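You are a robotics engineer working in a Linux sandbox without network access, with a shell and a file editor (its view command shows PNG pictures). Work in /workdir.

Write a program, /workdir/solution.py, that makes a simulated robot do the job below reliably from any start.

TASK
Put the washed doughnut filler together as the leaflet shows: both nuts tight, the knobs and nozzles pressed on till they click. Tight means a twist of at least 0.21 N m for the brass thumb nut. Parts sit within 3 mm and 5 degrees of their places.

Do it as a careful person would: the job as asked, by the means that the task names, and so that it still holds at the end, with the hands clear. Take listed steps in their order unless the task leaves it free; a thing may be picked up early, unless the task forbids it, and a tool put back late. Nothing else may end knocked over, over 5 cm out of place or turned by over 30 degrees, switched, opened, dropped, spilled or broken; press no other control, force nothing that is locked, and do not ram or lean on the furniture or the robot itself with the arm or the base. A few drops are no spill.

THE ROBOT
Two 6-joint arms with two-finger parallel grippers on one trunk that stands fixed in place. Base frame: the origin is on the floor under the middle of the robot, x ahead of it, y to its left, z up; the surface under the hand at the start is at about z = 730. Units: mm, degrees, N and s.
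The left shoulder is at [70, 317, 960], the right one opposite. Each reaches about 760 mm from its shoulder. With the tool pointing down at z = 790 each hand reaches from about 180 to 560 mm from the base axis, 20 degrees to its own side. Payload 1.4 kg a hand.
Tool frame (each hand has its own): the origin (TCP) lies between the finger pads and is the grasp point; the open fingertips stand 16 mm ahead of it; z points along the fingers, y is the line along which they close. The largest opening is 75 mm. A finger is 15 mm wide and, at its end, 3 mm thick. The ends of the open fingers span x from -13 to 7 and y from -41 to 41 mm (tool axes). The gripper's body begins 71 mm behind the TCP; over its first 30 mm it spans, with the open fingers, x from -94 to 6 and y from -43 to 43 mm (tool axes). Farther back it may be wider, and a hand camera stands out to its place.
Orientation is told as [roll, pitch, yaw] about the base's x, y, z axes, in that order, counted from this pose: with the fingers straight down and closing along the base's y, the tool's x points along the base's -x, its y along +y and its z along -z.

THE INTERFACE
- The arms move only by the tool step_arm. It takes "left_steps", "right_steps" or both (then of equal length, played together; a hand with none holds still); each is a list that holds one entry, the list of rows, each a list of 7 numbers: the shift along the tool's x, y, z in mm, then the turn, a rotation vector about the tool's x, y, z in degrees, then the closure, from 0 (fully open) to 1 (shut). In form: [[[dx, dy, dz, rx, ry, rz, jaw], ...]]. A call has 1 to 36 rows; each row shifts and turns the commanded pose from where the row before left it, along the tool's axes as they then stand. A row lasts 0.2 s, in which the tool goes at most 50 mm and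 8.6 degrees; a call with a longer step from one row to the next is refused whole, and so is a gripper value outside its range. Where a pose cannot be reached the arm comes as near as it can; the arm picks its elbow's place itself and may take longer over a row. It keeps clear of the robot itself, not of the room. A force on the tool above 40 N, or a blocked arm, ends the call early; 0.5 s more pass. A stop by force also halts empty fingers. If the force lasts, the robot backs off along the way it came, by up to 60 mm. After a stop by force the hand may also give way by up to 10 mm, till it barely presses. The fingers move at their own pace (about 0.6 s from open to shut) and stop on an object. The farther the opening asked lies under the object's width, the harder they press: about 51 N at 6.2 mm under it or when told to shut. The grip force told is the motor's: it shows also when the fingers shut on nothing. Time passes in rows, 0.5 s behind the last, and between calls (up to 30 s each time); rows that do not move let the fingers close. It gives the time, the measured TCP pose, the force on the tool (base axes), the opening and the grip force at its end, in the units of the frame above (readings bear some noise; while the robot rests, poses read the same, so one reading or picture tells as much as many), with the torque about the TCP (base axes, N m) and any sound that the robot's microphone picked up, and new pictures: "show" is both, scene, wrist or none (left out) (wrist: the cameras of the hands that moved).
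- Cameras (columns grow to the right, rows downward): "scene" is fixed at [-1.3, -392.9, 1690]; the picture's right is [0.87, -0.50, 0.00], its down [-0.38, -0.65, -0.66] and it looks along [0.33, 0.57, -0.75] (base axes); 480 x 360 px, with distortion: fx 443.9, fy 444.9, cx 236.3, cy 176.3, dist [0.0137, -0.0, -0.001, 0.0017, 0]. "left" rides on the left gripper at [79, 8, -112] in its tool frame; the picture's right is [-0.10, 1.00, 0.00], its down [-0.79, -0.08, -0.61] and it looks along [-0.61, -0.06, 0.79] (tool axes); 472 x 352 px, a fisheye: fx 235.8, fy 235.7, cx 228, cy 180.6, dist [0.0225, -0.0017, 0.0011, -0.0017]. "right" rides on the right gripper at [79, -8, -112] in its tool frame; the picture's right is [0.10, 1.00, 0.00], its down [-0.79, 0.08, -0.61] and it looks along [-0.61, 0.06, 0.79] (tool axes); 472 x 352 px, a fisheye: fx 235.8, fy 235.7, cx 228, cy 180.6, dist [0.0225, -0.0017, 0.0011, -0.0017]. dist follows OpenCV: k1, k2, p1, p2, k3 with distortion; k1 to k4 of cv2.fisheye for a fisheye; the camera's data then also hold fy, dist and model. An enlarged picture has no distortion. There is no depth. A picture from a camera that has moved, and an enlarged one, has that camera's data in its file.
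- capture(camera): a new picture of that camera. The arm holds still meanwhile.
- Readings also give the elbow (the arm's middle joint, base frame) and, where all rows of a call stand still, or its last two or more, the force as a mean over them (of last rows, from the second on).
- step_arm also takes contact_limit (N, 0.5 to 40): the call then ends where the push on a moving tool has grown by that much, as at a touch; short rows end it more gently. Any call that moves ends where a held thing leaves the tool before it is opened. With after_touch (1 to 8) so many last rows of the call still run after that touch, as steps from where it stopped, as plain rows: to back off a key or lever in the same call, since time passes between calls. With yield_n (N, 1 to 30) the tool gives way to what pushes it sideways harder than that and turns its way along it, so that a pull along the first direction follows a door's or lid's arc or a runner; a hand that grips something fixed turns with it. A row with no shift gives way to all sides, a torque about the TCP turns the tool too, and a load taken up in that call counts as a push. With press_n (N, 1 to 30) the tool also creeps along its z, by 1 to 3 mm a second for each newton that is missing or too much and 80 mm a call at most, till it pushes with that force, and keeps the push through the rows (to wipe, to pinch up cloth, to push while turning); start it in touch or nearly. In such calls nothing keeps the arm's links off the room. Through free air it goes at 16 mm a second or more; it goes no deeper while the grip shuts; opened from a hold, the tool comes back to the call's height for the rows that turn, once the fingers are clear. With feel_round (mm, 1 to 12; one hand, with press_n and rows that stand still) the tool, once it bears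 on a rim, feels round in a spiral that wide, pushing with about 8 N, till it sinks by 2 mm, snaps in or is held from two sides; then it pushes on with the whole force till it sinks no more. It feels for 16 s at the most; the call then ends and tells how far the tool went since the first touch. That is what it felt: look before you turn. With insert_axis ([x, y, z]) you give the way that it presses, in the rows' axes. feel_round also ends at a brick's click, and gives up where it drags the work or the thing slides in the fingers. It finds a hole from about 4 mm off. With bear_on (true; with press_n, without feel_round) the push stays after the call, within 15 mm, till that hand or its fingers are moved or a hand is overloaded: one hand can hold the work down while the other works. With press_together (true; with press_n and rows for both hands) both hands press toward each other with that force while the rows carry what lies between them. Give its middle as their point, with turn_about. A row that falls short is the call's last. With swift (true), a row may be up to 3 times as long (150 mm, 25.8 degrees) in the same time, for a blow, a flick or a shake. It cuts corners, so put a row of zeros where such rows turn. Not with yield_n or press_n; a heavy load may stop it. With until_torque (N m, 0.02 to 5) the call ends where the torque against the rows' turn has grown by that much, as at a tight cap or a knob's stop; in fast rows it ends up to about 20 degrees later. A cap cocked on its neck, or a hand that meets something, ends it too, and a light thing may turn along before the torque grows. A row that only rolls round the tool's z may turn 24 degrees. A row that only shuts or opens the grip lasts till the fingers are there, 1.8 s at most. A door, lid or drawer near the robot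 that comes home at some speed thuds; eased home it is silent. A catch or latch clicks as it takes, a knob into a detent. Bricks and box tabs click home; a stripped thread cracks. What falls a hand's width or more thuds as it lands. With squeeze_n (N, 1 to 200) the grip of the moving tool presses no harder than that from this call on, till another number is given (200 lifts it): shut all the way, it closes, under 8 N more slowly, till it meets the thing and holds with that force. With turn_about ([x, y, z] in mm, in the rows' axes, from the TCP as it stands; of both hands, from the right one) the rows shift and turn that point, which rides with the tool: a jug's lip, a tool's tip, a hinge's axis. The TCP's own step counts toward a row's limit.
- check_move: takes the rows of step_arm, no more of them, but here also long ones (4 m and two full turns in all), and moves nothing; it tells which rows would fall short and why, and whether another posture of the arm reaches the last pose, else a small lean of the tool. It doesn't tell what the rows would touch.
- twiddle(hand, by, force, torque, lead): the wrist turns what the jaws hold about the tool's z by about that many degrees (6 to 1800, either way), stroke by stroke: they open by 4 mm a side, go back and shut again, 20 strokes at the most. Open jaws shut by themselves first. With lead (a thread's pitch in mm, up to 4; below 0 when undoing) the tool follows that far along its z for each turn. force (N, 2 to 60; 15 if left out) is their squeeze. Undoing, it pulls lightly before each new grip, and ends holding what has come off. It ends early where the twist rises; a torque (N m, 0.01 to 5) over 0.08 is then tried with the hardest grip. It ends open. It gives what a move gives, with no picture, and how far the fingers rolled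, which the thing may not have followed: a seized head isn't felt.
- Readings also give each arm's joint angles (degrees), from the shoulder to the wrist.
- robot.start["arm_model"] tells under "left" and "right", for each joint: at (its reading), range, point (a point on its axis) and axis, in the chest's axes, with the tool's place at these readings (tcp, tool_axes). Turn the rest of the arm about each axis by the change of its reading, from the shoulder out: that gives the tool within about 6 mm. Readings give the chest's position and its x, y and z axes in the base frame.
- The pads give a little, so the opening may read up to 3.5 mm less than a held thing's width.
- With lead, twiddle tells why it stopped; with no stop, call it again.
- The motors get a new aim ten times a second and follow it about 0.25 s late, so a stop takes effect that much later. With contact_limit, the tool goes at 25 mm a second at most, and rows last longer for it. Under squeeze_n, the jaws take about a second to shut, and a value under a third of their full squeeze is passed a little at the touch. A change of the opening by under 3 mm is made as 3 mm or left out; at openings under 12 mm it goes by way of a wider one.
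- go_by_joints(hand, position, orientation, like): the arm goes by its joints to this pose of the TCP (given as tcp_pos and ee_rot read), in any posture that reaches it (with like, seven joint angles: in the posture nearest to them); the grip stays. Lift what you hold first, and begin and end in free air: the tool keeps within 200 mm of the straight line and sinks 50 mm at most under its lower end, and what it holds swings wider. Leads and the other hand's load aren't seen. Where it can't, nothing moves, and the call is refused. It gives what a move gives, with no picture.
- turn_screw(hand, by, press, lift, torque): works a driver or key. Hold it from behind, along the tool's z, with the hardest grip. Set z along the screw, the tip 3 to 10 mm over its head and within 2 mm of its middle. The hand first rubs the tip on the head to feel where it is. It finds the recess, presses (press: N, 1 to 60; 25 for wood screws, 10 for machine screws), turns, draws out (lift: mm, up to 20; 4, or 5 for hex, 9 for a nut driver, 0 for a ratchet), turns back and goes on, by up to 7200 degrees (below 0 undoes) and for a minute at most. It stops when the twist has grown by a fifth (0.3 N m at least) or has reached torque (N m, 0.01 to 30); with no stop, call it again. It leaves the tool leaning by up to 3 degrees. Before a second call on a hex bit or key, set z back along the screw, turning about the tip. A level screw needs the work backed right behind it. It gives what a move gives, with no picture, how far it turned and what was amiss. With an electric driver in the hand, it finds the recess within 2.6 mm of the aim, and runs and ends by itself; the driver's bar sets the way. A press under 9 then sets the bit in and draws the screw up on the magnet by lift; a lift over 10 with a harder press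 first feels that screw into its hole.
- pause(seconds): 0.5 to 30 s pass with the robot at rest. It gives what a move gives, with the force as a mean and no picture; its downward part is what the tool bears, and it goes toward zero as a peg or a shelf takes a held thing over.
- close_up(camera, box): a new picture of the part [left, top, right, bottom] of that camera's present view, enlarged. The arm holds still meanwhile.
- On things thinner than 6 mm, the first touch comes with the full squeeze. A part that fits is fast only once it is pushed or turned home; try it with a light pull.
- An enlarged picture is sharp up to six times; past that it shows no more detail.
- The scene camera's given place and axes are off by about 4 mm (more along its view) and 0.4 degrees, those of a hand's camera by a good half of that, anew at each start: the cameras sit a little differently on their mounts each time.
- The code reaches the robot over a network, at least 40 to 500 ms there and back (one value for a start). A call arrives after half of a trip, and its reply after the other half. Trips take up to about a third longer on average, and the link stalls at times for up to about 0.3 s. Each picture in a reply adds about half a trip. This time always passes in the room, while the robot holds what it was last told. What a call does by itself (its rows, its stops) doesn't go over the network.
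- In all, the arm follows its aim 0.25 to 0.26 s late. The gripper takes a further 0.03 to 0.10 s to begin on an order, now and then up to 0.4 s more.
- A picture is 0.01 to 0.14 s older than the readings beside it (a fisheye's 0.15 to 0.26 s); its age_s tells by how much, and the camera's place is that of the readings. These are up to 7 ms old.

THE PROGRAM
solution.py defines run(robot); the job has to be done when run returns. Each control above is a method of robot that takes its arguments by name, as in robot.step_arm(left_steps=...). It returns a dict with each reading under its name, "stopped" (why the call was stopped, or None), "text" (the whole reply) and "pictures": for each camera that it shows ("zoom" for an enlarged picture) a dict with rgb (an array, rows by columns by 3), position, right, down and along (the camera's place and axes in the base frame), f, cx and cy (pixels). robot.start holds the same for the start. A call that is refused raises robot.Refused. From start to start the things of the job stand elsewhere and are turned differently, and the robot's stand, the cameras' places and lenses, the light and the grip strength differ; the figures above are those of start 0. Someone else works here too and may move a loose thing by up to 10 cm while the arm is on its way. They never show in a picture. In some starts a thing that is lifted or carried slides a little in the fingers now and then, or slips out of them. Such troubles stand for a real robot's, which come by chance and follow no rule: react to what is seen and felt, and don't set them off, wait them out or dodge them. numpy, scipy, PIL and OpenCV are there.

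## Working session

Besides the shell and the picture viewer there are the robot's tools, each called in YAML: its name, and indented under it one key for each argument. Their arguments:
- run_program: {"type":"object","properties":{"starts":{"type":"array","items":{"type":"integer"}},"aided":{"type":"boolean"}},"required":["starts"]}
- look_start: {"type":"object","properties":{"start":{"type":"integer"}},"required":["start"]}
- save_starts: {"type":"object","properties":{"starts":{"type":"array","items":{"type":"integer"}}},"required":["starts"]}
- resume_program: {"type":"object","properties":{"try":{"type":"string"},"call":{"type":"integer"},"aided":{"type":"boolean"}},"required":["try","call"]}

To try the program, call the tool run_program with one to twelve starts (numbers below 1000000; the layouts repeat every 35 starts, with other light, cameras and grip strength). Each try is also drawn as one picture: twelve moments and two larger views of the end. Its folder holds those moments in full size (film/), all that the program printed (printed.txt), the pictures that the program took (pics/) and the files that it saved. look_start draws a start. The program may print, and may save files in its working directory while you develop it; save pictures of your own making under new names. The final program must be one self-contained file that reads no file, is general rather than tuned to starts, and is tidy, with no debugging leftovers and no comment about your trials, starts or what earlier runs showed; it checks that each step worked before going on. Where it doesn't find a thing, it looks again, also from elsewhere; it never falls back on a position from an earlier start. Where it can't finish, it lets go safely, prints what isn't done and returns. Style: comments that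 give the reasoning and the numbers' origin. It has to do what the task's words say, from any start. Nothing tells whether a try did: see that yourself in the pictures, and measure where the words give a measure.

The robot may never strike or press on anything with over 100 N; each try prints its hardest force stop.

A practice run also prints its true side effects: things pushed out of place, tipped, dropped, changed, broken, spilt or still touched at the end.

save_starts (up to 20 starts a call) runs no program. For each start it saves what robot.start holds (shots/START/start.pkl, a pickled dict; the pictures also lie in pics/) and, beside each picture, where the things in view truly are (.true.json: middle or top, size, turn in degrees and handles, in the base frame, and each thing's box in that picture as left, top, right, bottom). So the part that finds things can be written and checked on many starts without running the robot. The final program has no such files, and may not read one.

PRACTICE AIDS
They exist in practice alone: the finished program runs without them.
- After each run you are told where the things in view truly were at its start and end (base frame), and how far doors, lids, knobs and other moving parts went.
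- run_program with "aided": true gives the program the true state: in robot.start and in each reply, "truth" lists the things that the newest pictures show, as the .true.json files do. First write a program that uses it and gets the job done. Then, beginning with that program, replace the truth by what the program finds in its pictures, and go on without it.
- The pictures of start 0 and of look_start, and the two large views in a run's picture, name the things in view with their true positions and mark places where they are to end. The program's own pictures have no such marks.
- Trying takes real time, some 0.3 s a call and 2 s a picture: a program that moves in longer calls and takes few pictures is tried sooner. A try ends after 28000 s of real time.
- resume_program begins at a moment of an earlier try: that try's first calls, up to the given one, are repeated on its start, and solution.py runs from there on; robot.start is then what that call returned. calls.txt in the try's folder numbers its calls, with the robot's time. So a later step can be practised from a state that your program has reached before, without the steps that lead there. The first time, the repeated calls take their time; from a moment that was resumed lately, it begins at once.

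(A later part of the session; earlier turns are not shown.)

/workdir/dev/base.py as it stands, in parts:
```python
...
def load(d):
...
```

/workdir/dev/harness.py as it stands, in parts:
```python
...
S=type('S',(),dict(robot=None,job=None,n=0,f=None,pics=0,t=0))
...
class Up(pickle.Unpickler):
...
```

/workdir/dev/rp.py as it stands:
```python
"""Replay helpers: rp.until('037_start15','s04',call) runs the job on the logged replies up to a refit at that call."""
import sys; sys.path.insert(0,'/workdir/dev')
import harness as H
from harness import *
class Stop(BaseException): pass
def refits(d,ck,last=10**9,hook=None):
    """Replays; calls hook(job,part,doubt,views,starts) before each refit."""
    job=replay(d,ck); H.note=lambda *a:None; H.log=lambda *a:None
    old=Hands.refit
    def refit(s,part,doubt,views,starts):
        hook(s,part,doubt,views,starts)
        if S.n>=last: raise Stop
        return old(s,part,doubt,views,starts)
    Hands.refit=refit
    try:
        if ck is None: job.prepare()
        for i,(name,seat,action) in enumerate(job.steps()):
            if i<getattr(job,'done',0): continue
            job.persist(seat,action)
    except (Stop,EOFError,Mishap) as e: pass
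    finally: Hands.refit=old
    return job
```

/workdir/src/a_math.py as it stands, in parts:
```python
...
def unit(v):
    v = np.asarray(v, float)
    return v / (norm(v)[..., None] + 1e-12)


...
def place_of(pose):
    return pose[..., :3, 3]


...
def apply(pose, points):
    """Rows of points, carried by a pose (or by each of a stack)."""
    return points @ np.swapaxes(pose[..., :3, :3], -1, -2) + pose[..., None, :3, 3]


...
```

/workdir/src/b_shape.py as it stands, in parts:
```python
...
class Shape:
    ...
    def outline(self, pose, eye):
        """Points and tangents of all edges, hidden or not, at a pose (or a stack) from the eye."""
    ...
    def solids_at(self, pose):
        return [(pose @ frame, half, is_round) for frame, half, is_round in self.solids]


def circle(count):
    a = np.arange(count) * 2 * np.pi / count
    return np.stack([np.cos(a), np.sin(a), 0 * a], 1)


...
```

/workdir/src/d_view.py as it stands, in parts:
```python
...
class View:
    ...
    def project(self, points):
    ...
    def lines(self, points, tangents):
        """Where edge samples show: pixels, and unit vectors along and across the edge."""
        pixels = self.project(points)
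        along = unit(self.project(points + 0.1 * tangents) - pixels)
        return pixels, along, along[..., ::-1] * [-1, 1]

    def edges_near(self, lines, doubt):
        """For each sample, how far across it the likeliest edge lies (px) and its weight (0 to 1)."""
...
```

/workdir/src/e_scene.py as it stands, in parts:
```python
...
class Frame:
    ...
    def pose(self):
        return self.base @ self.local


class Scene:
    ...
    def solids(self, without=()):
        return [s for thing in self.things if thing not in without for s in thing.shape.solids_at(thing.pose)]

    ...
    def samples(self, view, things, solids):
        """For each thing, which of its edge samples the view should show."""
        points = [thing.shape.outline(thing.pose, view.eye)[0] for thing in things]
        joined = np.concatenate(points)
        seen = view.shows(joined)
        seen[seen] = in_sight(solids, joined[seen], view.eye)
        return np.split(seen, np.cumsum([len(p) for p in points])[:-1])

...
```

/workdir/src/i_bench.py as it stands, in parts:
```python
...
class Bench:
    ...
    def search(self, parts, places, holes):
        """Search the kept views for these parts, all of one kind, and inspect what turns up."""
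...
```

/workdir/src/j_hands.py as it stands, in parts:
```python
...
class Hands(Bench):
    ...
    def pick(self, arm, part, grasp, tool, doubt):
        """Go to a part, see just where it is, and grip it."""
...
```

View /workdir/tmp/s.png

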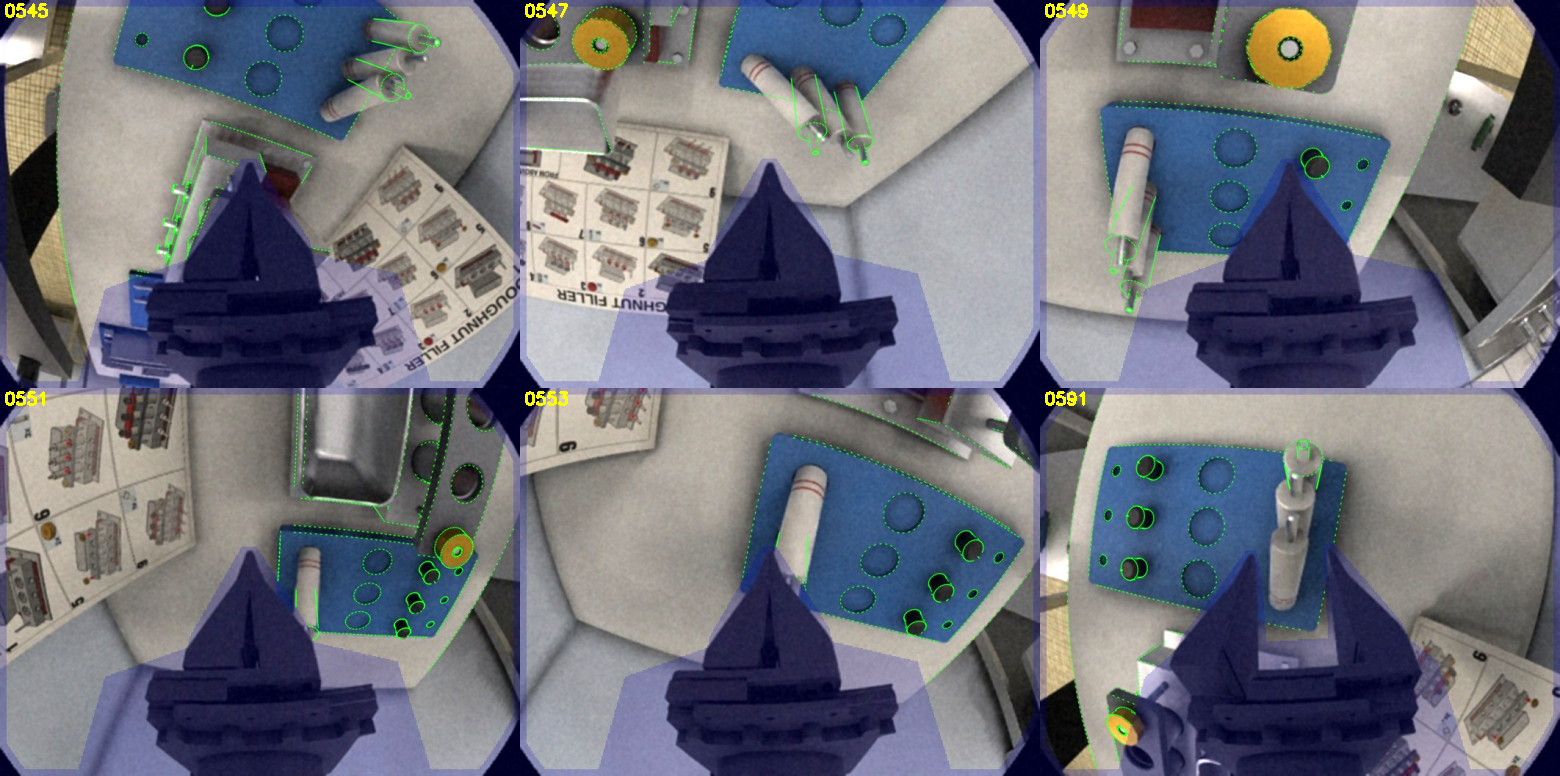

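```bash
cd /workdir && ./lg 37 18 | grep -A26 'STEP 1[56]' | grep -e STEP -e tap -e slide -e placed -e inhand -e refit | head -40; ./lg 37 18 205 262; echo; ./lg 37 19 170 250
```

```text
571 STEP 15 put on a piston
575 refit piston(478,510,795|z 0,0,1.00) [0.49 0.44 0.43 0.04 0.05]
583 refit piston(432,334,944|z -0.01,0.02,1.00) [0.27 0.09 0.21 0.14 0.25 0.30 0.44 0.27 0.19]
585 refit piston(434,333,929|z 0,0.01,1.00) [0.52 0.26 0.51 0.23 0.41]
585 inhand [-0.85 -0.17 -3.63 0.92 -0.58 -0.15] 5.87
588 tap [0. 0. 0.] [-0.1 -0.54 65.81] [-0.86 -0.32 60.19] [-1.20 0.10 1.40]
589 slide 2 [-1.39 -0.66 59.53] 0.49 [-1.50 -0.30 8.40]
590 slide 6 [-1.54 -0.72 59.36] 0.59 [-0.80 0.60 10.70]
591 slide 10 [-1.68 -0.73 59.04] 0.49 [0.40 -0.40 14.80]
596 refit piston(434,334,860|z -0.02,0,1.00) [0.17 0.19 0.12]
596 placed [-0.33 -0.64 -0.04] 0.91
596 STEP 16 put on a piston
600 refit piston(476,565,795|z 0,0,1.00) [0.52 0.38 0.23 0.44 -0.01]
608 refit piston(434,221,941|z 0.02,0.01,1.00) [0.33 0.12 0.28 0.23 0.07 0.26 0.33 0.30 0.17]
610 refit piston(434,224,931|z -0.01,0.01,1.00) [0.33 0.08 0.28 0.34 0.40]
610 inhand [-0.54 -0.21 0.34 0.57 0.4 -0.1 ] 9.77
614 tap [0. 0. 0.] [ 0.36 -0.94 66.27] [-1.09 -0.08 57.86] [1.30 -0.20 -0.20]
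615 slide 2 [-0.58 -0.55 43.2 ] 0.45 [0.20 0.40 -1.00]
616 slide 2 [-0.72 -0.55 28.82] 0.35 [0.30 -0.70 -0.50]
617 slide 2 [-0.87 -0.66 15.43] 0.25 [-0.50 -0.70 0.70]
618 slide 2 [-0.57 -0.75 1.72] 0.24 [0.40 0.40 0.30]
619 slide 2 [-0.27 -0.42 -0.79] 0.24 [0.20 -0.50 4.40]
620 slide 6 [-0.61 -1.01 -1.06] 0.13 [0.60 -0.30 6.90]
621 slide 10 [-0.71 -0.49 -1.35] 0.13 [0.80 0.30 11.10]
626 refit piston(434,225,860|z 0.01,-0.01,1.00) [0.41 0.38 0.21]
626 placed [ 0.16 -0.02 0.62] 0.78
626 STEP 17 put on a bar
630 refit bar(463,-111,760|z 0,-0.01,1.00) [0.41 0.38 0.40 0.47 0.19]
639 refit bar(433,280,939|z 0,-0.01,1.00) [0.16 0.08 0.05 0.01 0.03 0.05 0.10 0.02 0.01]
641 refit bar(432,279,930|z 0,0,1.00) [0.17 0.08 0.07 0.03 0.05]
641 inhand [-0.44 0.11 -0.06 -0.16 -0.45 -0.23] -1.22
645 tap [0. 0. 0.] [-0.56 -0.27 25.09] [-0.65 0.37 15.97] [-0.30 0.50 0.70]
205 slide 5 [ 0.63 0.56 -0.41] 0.28 [-4.60 0.50 7.70]
210 refit barrel(434,336,828|z 0.03,-0.01,1.00) [0.36 0.43 0.40]
210 placed [0.14 0.84 2.06] 1.71
210 STEP 5 put on a barrel
210 plan left True 12.09 barrel(365,394,760|z 0,0,-1.00) (0,0,-8|z 0.34,0,0.94) (303,715,747|z 1.00,0,0)
214 refit barrel(364,395,760|z -0.01,0,-1.00) [0.32 0.11 0.23 0.13 0.21]
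214 pick barrel(364,395,760|z -0.01,0,-1.00) (365,395,768|z 0.16,-0.29,-0.94) [-0.62 0.48 0.11 0.21 0.53 0.02] 6.43
217 gripped 35.00 36
221 refit barrel(298,713,759|z 1.00,0.01,-0.02) [0.35 -0.01 0.29 0.19 0.03 0.02 0.27 0.01 0]
223 refit barrel(302,715,754|z 1.00,0,0) [0.07 0.02 0.01 0.04 0.03]
223 inhand [ 0.39 0.08 -0.31 0.08 0.19 0.03] 8.28
231 refit barrel(303,719,748|z 1.00,0.02,0) [-0.02 -0.01 0.09 -0.01 0.05]
231 MISHAP the barrel is not where it was
231 scan 78 3 0 0
240 inspect barrel [0.34 0.34 0.34 0.34] (300,705,748|z -1.00,0.08,0)
240 plan left False 4.00 barrel(300,705,748|z -1.00,0.08,0) (-8,0,18|z 0.77,0,-0.64) (434,225,826|z 0,0,1.00)
244 refit barrel(300,705,748|z -1.00,0.06,0.01) [0.35 0.14 0.13 0.15 0.11]
244 pick barrel(300,705,748|z -1.00,0.06,0.01) (281,706,756|z 0.64,-0.04,-0.77) [-0.23 -0.32 0.17 0.05 0.75 0.7 ] 9.17
248 gripped 34.60 36
253 refit barrel(431,216,845|z 0.05,0.01,1.00) [0.16 0.19 0.42 0.31 0.15 0.07 0.07 0.15 0.13]
255 refit barrel(435,223,843|z 0,0,1.00) [0.46 0.23 0.27 0.10 0.07]
255 inhand [ 0.32 0.13 2.96 -0.21 1.57 0.26] 14.20
258 tap [0. 0. 0.] [ 0.63 -0. 11.16] [-0.93 -0.68 3.52] [-0.10 0 0]
259 slide 2 [ 0.48 -0.57 0.93] 0.34 [-1.00 0.50 3.30]
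260 slide 5 [ 0.24 -0.51 0.4 ] 0.18 [-1.10 0.60 3.10]

172 refit barrel(415,338,825|z 0,-0.01,1.00) [0.37 0.21 0.35]
172 placed [ 0.25 0.67 -0.92] 0.58
172 STEP 5 put on a barrel
172 plan left True 8.94 barrel(287,673,759|z 0,0,-1.00) (8,0,14|z -0.87,0,0.50) (285,356,747|z 0,-1.00,0)
176 refit barrel(287,673,760|z 0,0,-1.00) [0.54 0.49 0.25 0.55 0.44]
176 pick barrel(287,673,760|z 0,0,-1.00) (278,673,745|z 0.87,0,-0.50) [-0.71 0.39 0.46 -0.18 -0.06 0.02] 4.60
181 gripped 35.30 36
185 refit barrel(290,361,768|z 0,-1.00,-0.02) [0.21 0 -0.01 0 0.03 0.47 0.47 0.48 -0.02]
187 refit barrel(284,355,755|z 0,-1.00,0) [0.52 -0.03 0.09 -0.01 0.52]
187 inhand [ 1.41 0. -7.08 -0. 0.25 0. ] 1.17
197 refit barrel(285,354,747|z -0.01,-1.00,0) [0.11 0.10 0.05 0.15 0.10]
197 MISHAP the barrel is not where it was
197 scan 85 3 0 0
206 inspect barrel [0.36 0.20] (276,353,748|z 0,1.00,0.01)
206 plan left False 3.30 barrel(276,353,748|z 0,1.00,0.01) (-8,0,17|z 0.87,0,-0.50) (416,227,826|z 0,0,1.00)
210 refit barrel(275,354,748|z 0,1.00,0.01) [0.40 0.24 0.46 0.25 0.40]
210 pick barrel(275,354,748|z 0,1.00,0.01) (273,371,757|z 0.23,-0.49,-0.84) [-0.82 1.34 0.24 0.16 0. 0.06] 3.09
213 gripped 35.60 36
217 refit barrel(405,226,837|z 0.06,0.01,1.00) [0.39 0.20 0.33 0.07 0.06 0.05 0.11 -0.01 0.26]
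219 refit barrel(416,228,840|z 0,0,1.00) [0.52 0.18 0.38 0.12 0.21]
219 inhand [ 0.7 0.02 0.13 0.02 -0.14 -0.03] 10.79
221 tap [0. 0. 0.] [ 0.86 0.03 10.59] [-1.17 -0.5 2.06] [1.70 -1.10 -2.00]
222 slide 2 [0.74 0.01 1.04] 0.48 [-1.90 0.20 3.80]
223 slide 5 [0.32 0.33 0.13] 0.44 [-1.50 -0.80 6.50]
228 refit barrel(416,227,833|z -0.04,0,1.00) [0.40 0.48 0.38]
228 placed [ 0.04 -0.3 6.28] 2.05
228 MISHAP the barrel does not sit right
228 plan left False 1.99 barrel(416,227,833|z -0.04,0,1.00) (-1,0,24|z -0.17,0,-0.98) (416,228,826|z 0,0,1.00)
232 refit barrel(416,227,832|z -0.04,-0.01,1.00) [0.20 0.08 0.08 0.07 0.09]
232 pick barrel(416,227,832|z -0.04,-0.01,1.00) (415,226,857|z -0.04,-0.14,-0.99) [-0.02 0.04 -0.15 0.38 -0.22 0.79] 3.93
236 gripped 34.60 36
240 refit barrel(421,225,848|z -0.02,0.01,1.00) [0.17 0.13 0.23 0.07 0.16 0.06 0.06 0.10 0.09]
242 refit barrel(417,227,840|z 0,0,1.00) [0.18 0.15 0.11 0.05 0.06]
242 inhand [-0.48 0.11 1.1 -0.1 -0.28 -0.02] 5.69
246 tap [0. 0. 0.] [ 0.79 -0.03 9.89] [1.37 0.33 3.97] [-1.20 0.40 0.10]
247 slide 2 [ 1.8 -0.06 3.46] 0.32 [1.20 -0.40 3.60]
248 slide 5 [2.85 0.09 2.49] 0.82 [2.20 0.50 6.90]
```

```bash
cd /workdir && for s in 14 18 19; do ./lg 37 $s | grep -B3 'STEP [456] ' | grep refit; done; python - <<'E'
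import cv2,numpy as np,glob,subprocess
ims=[]
for s in (14,18,19):
    L=[l for l in open('/workdir/runs/037_start%d/dev.log'%s) if 'placed' in l][:4]
    row=[]
    for l in L[:4]:
        n=int(l.split()[0]); im=cv2.imread('/workdir/runs/037_start%d/ov/%04dr.jpg'%(s,n)); im=cv2.resize(im,(360,360),interpolation=cv2.INTER_AREA); cv2.putText(im,'%d:%d'%(s,n),(4,16),0,.55,(0,255,255),2); row.append(im)
    ims.append(np.hstack(row))
cv2.imwrite('/workdir/tmp/s.png',np.vstack(ims))
E
```

```text
152 refit barrel(428,273,826|z 0.01,0,1.00) [0.37 0.16 0.13]
177 refit barrel(429,328,826|z 0.01,-0.02,1.00) [0.43 0.22 0.21]
224 refit barrel(428,218,828|z 0,0,1.00) [0.40 0.58 0.36]
161 refit barrel(434,281,825|z 0.01,0,1.00) [0.28 0.24 0.26]
210 refit barrel(434,336,828|z 0.03,-0.01,1.00) [0.36 0.43 0.40]
265 refit barrel(434,225,829|z 0.07,0,1.00) [0.27 0.36 0.24]
143 refit barrel(416,283,825|z 0.01,0,1.00) [0.24 0.23 0.22]
172 refit barrel(415,338,825|z 0,-0.01,1.00) [0.37 0.21 0.35]
253 refit barrel(416,228,826|z 0,-0.01,1.00) [0.31 0.25 0.26]
```

View /workdir/tmp/s.png

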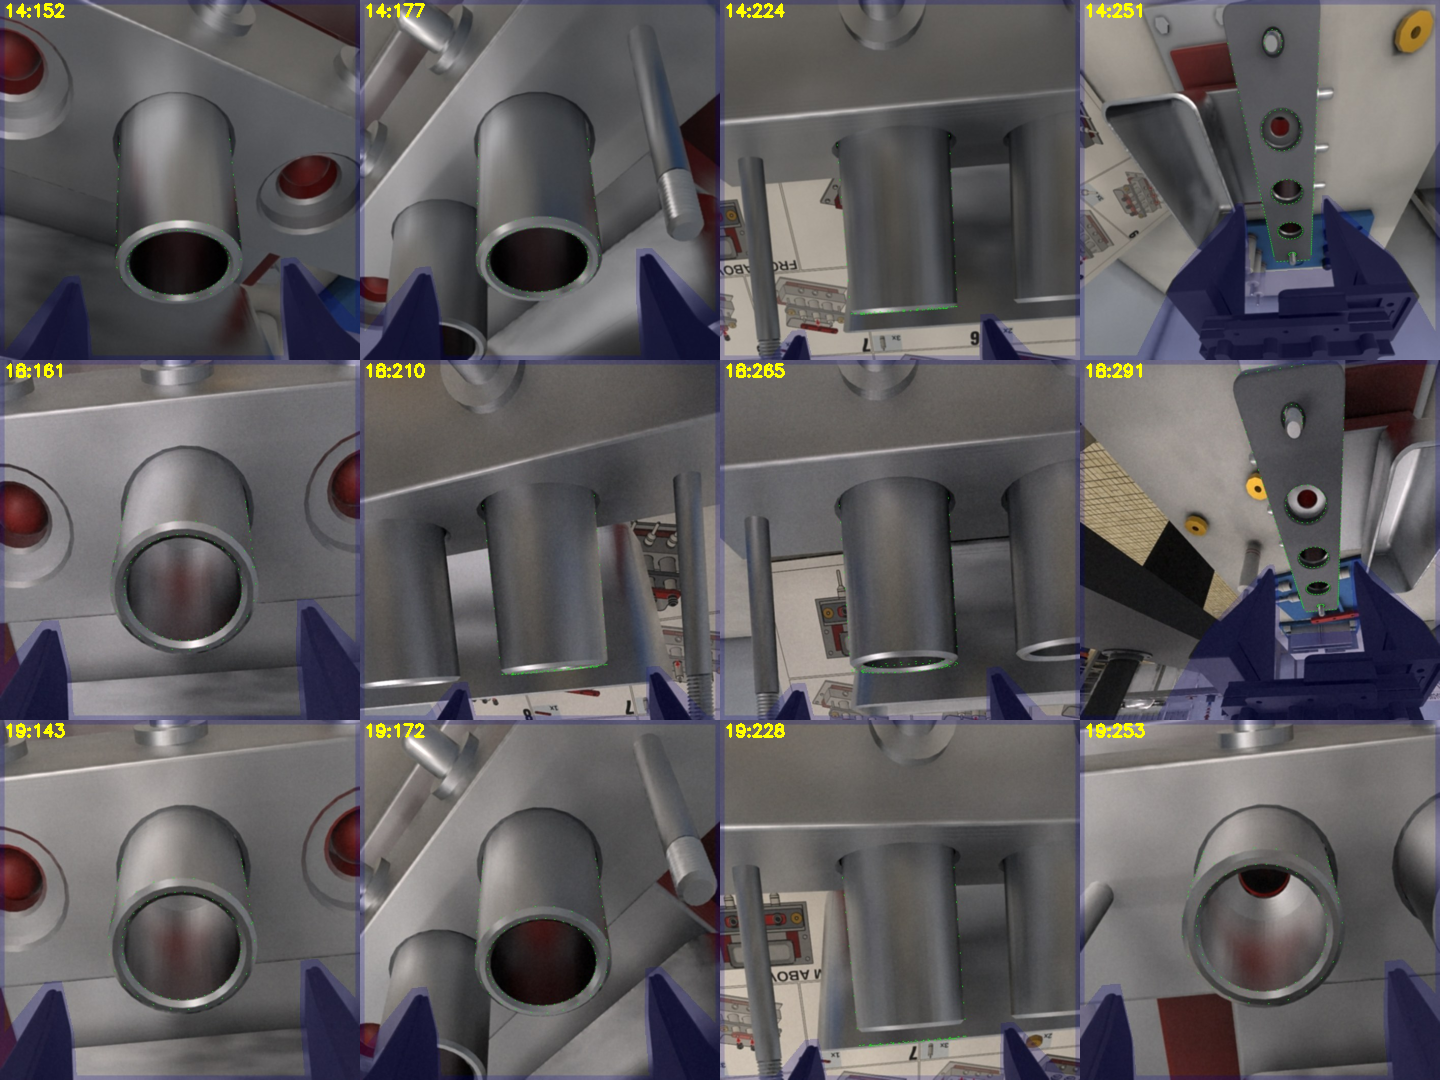

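```bash
cd /workdir && python - <<'E'
import cv2,numpy as np,glob,re
ims=[]
for d in sorted(glob.glob('/workdir/runs/03[567]_start*')):
    for l in open(d+'/dev.log'):
        if 'inspect barrel' in l:
            n=int(l.split()[0]); sc=[float(x) for x in re.search(r'\[(.*?)\]',l).group(1).split()]
            if max(sc)<0.17: continue
            z=re.search(r'\|z (.*?)\|',l).group(1).split(',')[2]
            im=cv2.imread(d+'/ov/%04di.jpg'%n); im=cv2.resize(im,(200,200),interpolation=cv2.INTER_AREA); im=cv2.convertScaleAbs(im,alpha=1.25)
            cv2.putText(im,'%s:%s:%d z%s'%(d[-10:-8].strip('_') if 0 else d.split('/')[-1][1:3],d.split('start')[1],n,z[:4]),(2,14),0,.5,(0,255,255),2); ims.append(im)
print(len(ims))
while len(ims)%8: ims.append(ims[0]*0)
cv2.imwrite('/workdir/tmp/s.png',np.vstack([np.hstack(ims[i:i+8]) for i in range(0,len(ims),8)]))
E
```

```text
51
```

View /workdir/tmp/s.png

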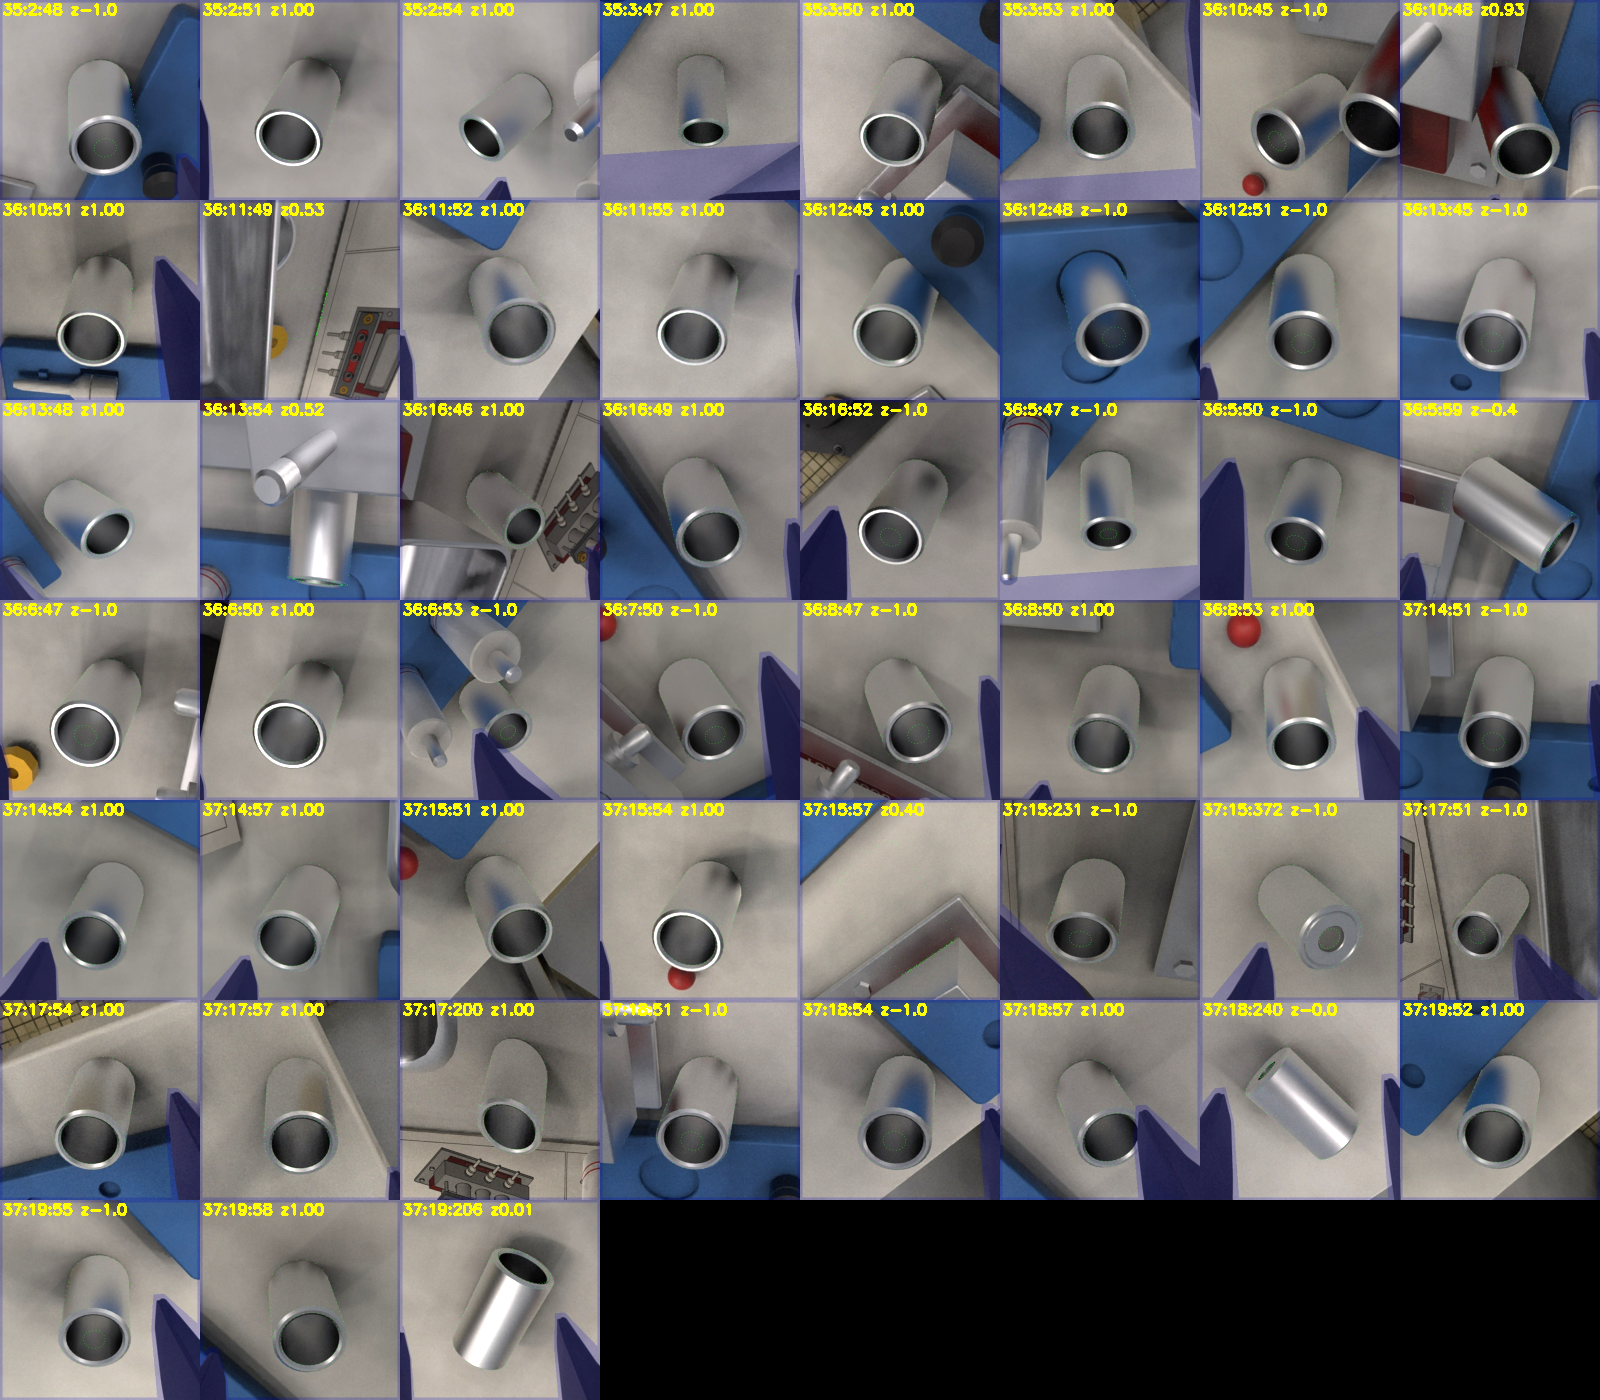

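```bash
cd /workdir && cat >> dev/rp.py <<'E'
import io,zlib
def stored(s,pick=lambda n,kind,held:True):
    S.robot=None
    for n,kind,held,b in pickle.load(open('/workdir/tmp/refits_%d.pkl'%s,'rb')):
        if pick(n,kind,held):
            job,part,doubt,views,starts=Up(io.BytesIO(zlib.decompress(b))).load(); S.job=job
            yield n,job,part,doubt,views,starts
def sheet(ims,cols,w,path='/workdir/tmp/s.png'):
    out=[]
    for t,im in ims:
        im=cv2.resize(im[...,::-1],(w,int(w*im.shape[0]/im.shape[1])),interpolation=cv2.INTER_AREA); im=cv2.convertScaleAbs(im,alpha=1.2); cv2.putText(im,t,(3,15),0,.5,(0,255,255),2); out.append(im)
    h=max(i.shape[0] for i in out); out=[np.pad(i,((0,h-i.shape[0]),(0,0),(0,0))) for i in out]
    while len(out)%cols: out.append(out[0]*0)
    cv2.imwrite(path,np.vstack([np.hstack(out[i:i+cols]) for i in range(0,len(out),cols)]))
def dots(view,scene,things,im=None,col=(0,255,0)):
    im=view.image.copy() if im is None else im
    for t,m in zip(things,scene.samples(view,things,scene.solids(things)+[s for t in things for s in t.shape.solids_at(t.pose)])):
        for u in view.project(t.shape.outline(t.pose,view.eye)[0][m]): cv2.circle(im,tuple(np.round(u*16).astype(int)),int(16*im.shape[1]/330),col,-1,cv2.LINE_AA,4)
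    return im
E
cat > tmp/t11.py <<'E'
import sys; sys.path.insert(0,'/workdir/dev')
from rp import *
H.note=lambda *a:None
ims=[]
for s,ns in (15,(289,171)),(19,(185,217)),(18,(253,223)):
  for n,job,part,doubt,views,starts in stored(s,lambda n,k,h:n in ns):
    im=dots(views[-1],job.scene,[part],col=(255,0,0)); job.refit(part,doubt,views,starts); ims.append(('%d:%d %s'%(s,n,views[-1].image.shape),dots(views[-1],job.scene,[part],im)))
sheet(ims,3,520)
E
python tmp/t11.py
```

```text
(no output)
```

View /workdir/tmp/s.png

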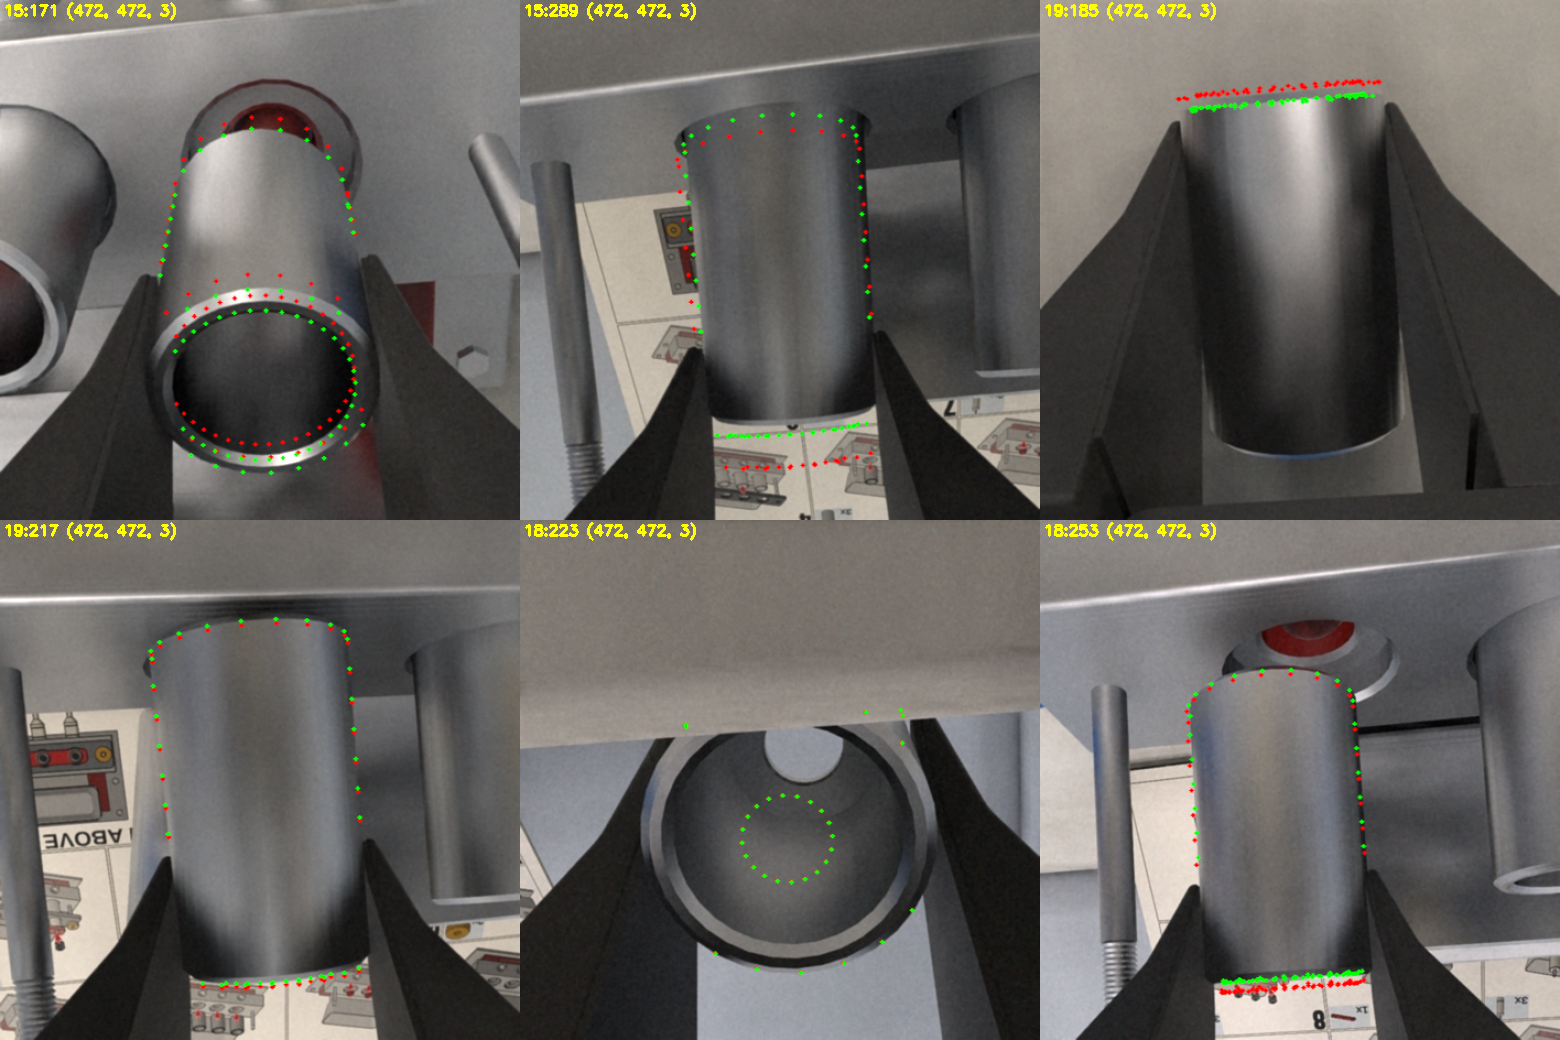

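```bash
cd /workdir && ls runs/037_start15/ runs/037_start15/film; python - <<'E'
import cv2,numpy as np
a=cv2.imread('/workdir/runs/037_start15/ov/0375.jpg'); b=cv2.imread('/workdir/runs/037_start15/ov/0385.jpg'); c=cv2.imread('/workdir/start0/pics/000_scene.png')
c=cv2.resize(c,(a.shape[1],a.shape[0]))
d=cv2.resize(cv2.imread('/workdir/start0/pics/000_left.png'),(a.shape[1],a.shape[0]))
cv2.imwrite('/workdir/tmp/s.png',cv2.convertScaleAbs(np.vstack([np.hstack([a,b]),np.hstack([c,d])]),alpha=1.2))
E
```

```text
runs/037_start15/:
calls.txt
ck_prepared.json
ck_prepared.pkl
ck_s00.json
ck_s00.pkl
ck_s01.json
ck_s01.pkl
ck_s02.json
ck_s02.pkl
ck_s03.json
ck_s03.pkl
ck_s04.json
ck_s04.pkl
ck_s05.json
ck_s05.pkl
ck_s06.json
ck_s06.pkl
ck_s07.json
ck_s07.pkl
ck_s08.json
ck_s08.pkl
ck_s09.json
ck_s09.pkl
ck_s10.json
ck_s10.pkl
ck_s11.json
ck_s11.pkl
ck_s12.json
ck_s12.pkl
ck_s13.json
ck_s13.pkl
ck_s14.json
ck_s14.pkl
ck_s15.json
ck_s15.pkl
ck_s16.json
ck_s16.pkl
ck_s17.json
ck_s17.pkl
ck_s18.json
ck_s18.pkl
ck_s19.json
ck_s19.pkl
ck_s20.json
ck_s20.pkl
ck_s21.json
ck_s21.pkl
ck_s22.json
ck_s22.pkl
ck_s23.json
ck_s23.pkl
dev.log
film
film.png
log.pkl
ov
pics
printed.txt
solution.py

runs/037_start15/film:
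00_0s.png
01_44s.png
02_126s.png
03_191s.png
04_302s.png
05_424s.png
06_651s.png
07_900s.png
08_1111s.png
09_1298s.png
10_1597s.png
11_1812s.png
```

View /workdir/tmp/s.png

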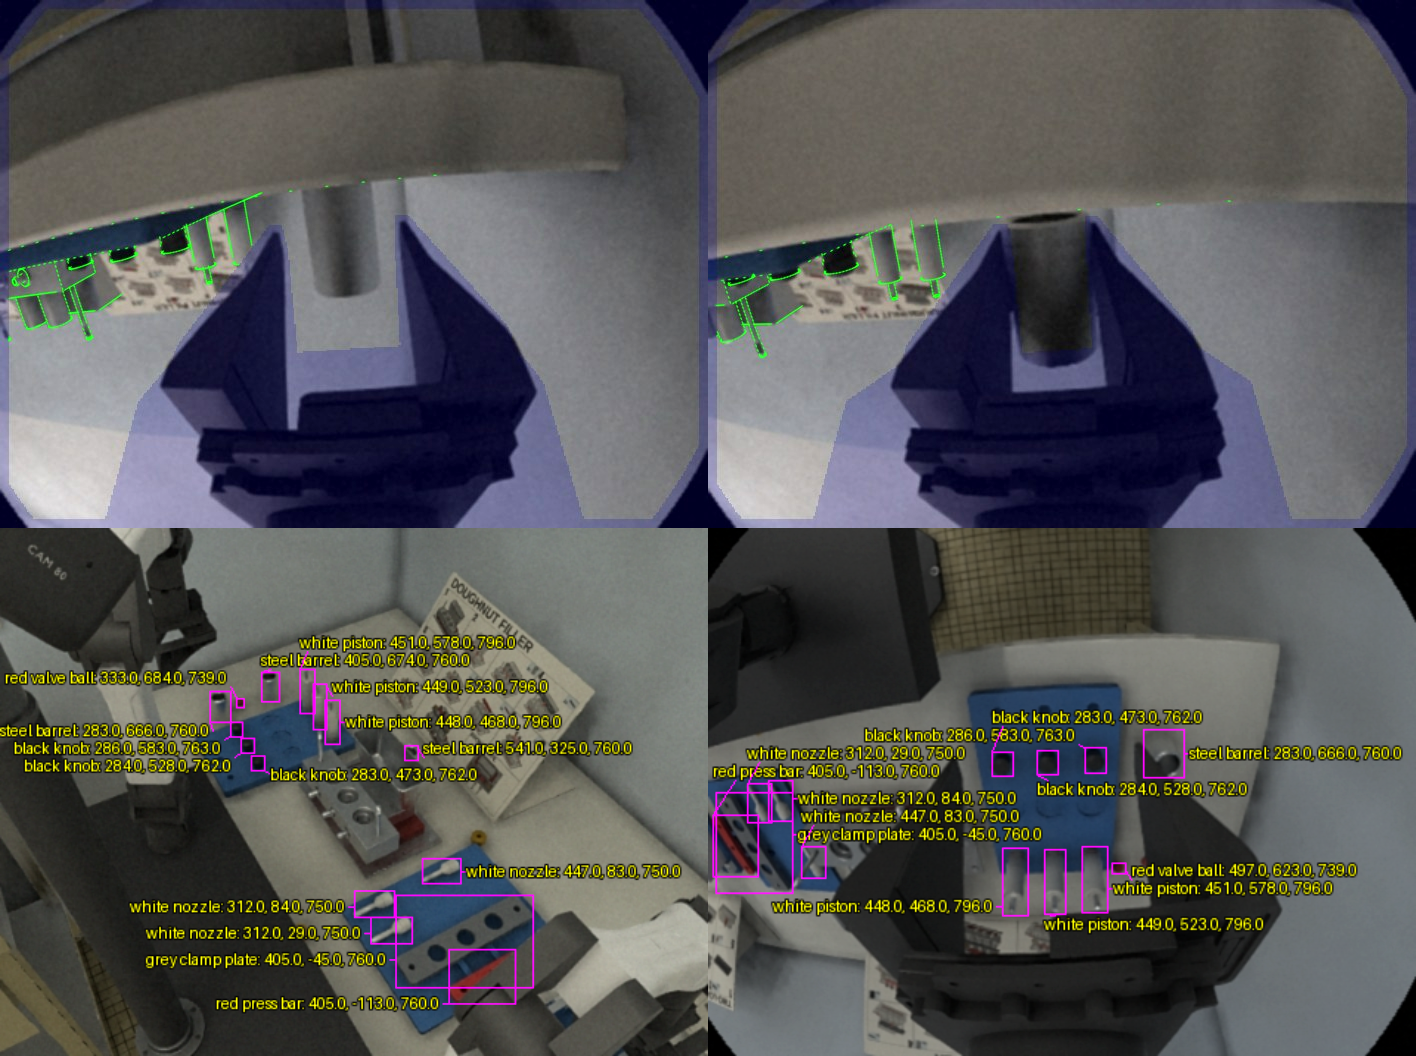

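```bash
cd /workdir && cp -r src /tmp/src_037 && sed -n 62,66p src/b_shape.py && cat > tmp/t12.py <<'E'
import sys; sys.path.insert(0,'/workdir/dev')
from rp import *
H.note=lambda *a:None
rs=np.arange(3,20,.25); prof={}
for s in (14,15,17,18,19):
  for n,job,part,doubt,views,starts in stored(s,lambda n,k,h:k=='barrel' and not h):
    v=views[-1]; sc=job.refit(part,doubt,views,starts)
    c=unit(v.eye-place_of(part.pose))@part.pose[:3,2]
    if abs(c)<0.75 or sc<0.25: continue
    row=[]
    for r in rs:
        p=apply(part.pose,np.sign(c)*30*Z+r*circle(48)); t=np.cross(Z,circle(48))@part.pose[:3,:3].T
        row.append(v.edges_near(v.lines(p,t),np.full(48,1.2))[1].mean())
    row=np.array(row); pk=[(float(rs[i]),round(float(row[i]),2)) for i in range(1,len(rs)-1) if row[i]>=row[i-1] and row[i]>row[i+1] and row[i]>.2]
    print(s,n,'%.2f %.2f'%(c,sc),pk)
E
python tmp/t12.py
```

```text
                a = np.arctan2(local[..., 1], local[..., 0]) + side * graze
                out = np.stack([np.cos(a), np.sin(a), 0 * a], -1)
                along = (r1 - r0) * out + (z1 - z0) * Z
                points.append(apply(frame, r0 * out + z0 * Z + shares * along))
                tangents.append(np.broadcast_to(unit(along) @ frame[:3, :3].T, points[-1].shape))
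15 140 0.91 0.32 [(13.75, 0.26), (14.5, 0.43), (15.75, 0.22), (18.0, 0.27)]
15 159 0.91 0.29 [(13.75, 0.28), (14.5, 0.42), (16.0, 0.25), (16.75, 0.23), (18.25, 0.29)]
15 255 -0.96 0.44 [(13.75, 0.32), (15.5, 0.4), (16.75, 0.37), (17.75, 0.33)]
15 439 0.97 0.26 [(14.5, 0.61), (15.75, 0.29), (16.25, 0.25), (17.25, 0.29), (17.75, 0.27), (18.75, 0.5)]
17 126 0.91 0.30 [(13.5, 0.22), (14.5, 0.4), (15.75, 0.24), (16.75, 0.25), (17.75, 0.25), (18.25, 0.28)]
17 151 0.89 0.30 [(13.75, 0.29), (14.5, 0.39), (16.0, 0.23), (17.0, 0.25), (18.0, 0.34)]
17 174 0.89 0.32 [(13.75, 0.28), (14.5, 0.36), (16.0, 0.22), (17.0, 0.22), (18.0, 0.31)]
18 139 0.92 0.27 [(13.75, 0.3), (14.5, 0.28), (16.25, 0.37), (17.75, 0.4), (18.5, 0.21)]
18 161 0.91 0.28 [(13.75, 0.22), (14.5, 0.38), (16.0, 0.22), (17.0, 0.22), (18.0, 0.29), (18.75, 0.22)]
18 214 -0.99 0.32 [(14.0, 0.61), (15.25, 0.42), (16.75, 0.49), (18.0, 0.6)]
19 147 0.84 0.31 [(13.75, 0.29), (14.5, 0.49), (15.75, 0.21), (17.0, 0.22), (18.0, 0.37)]
19 172 0.84 0.37 [(14.5, 0.47), (15.75, 0.22), (18.25, 0.37)]
19 253 0.97 0.31 [(13.5, 0.22), (14.5, 0.44), (16.25, 0.22), (17.5, 0.33), (18.5, 0.23)]
```

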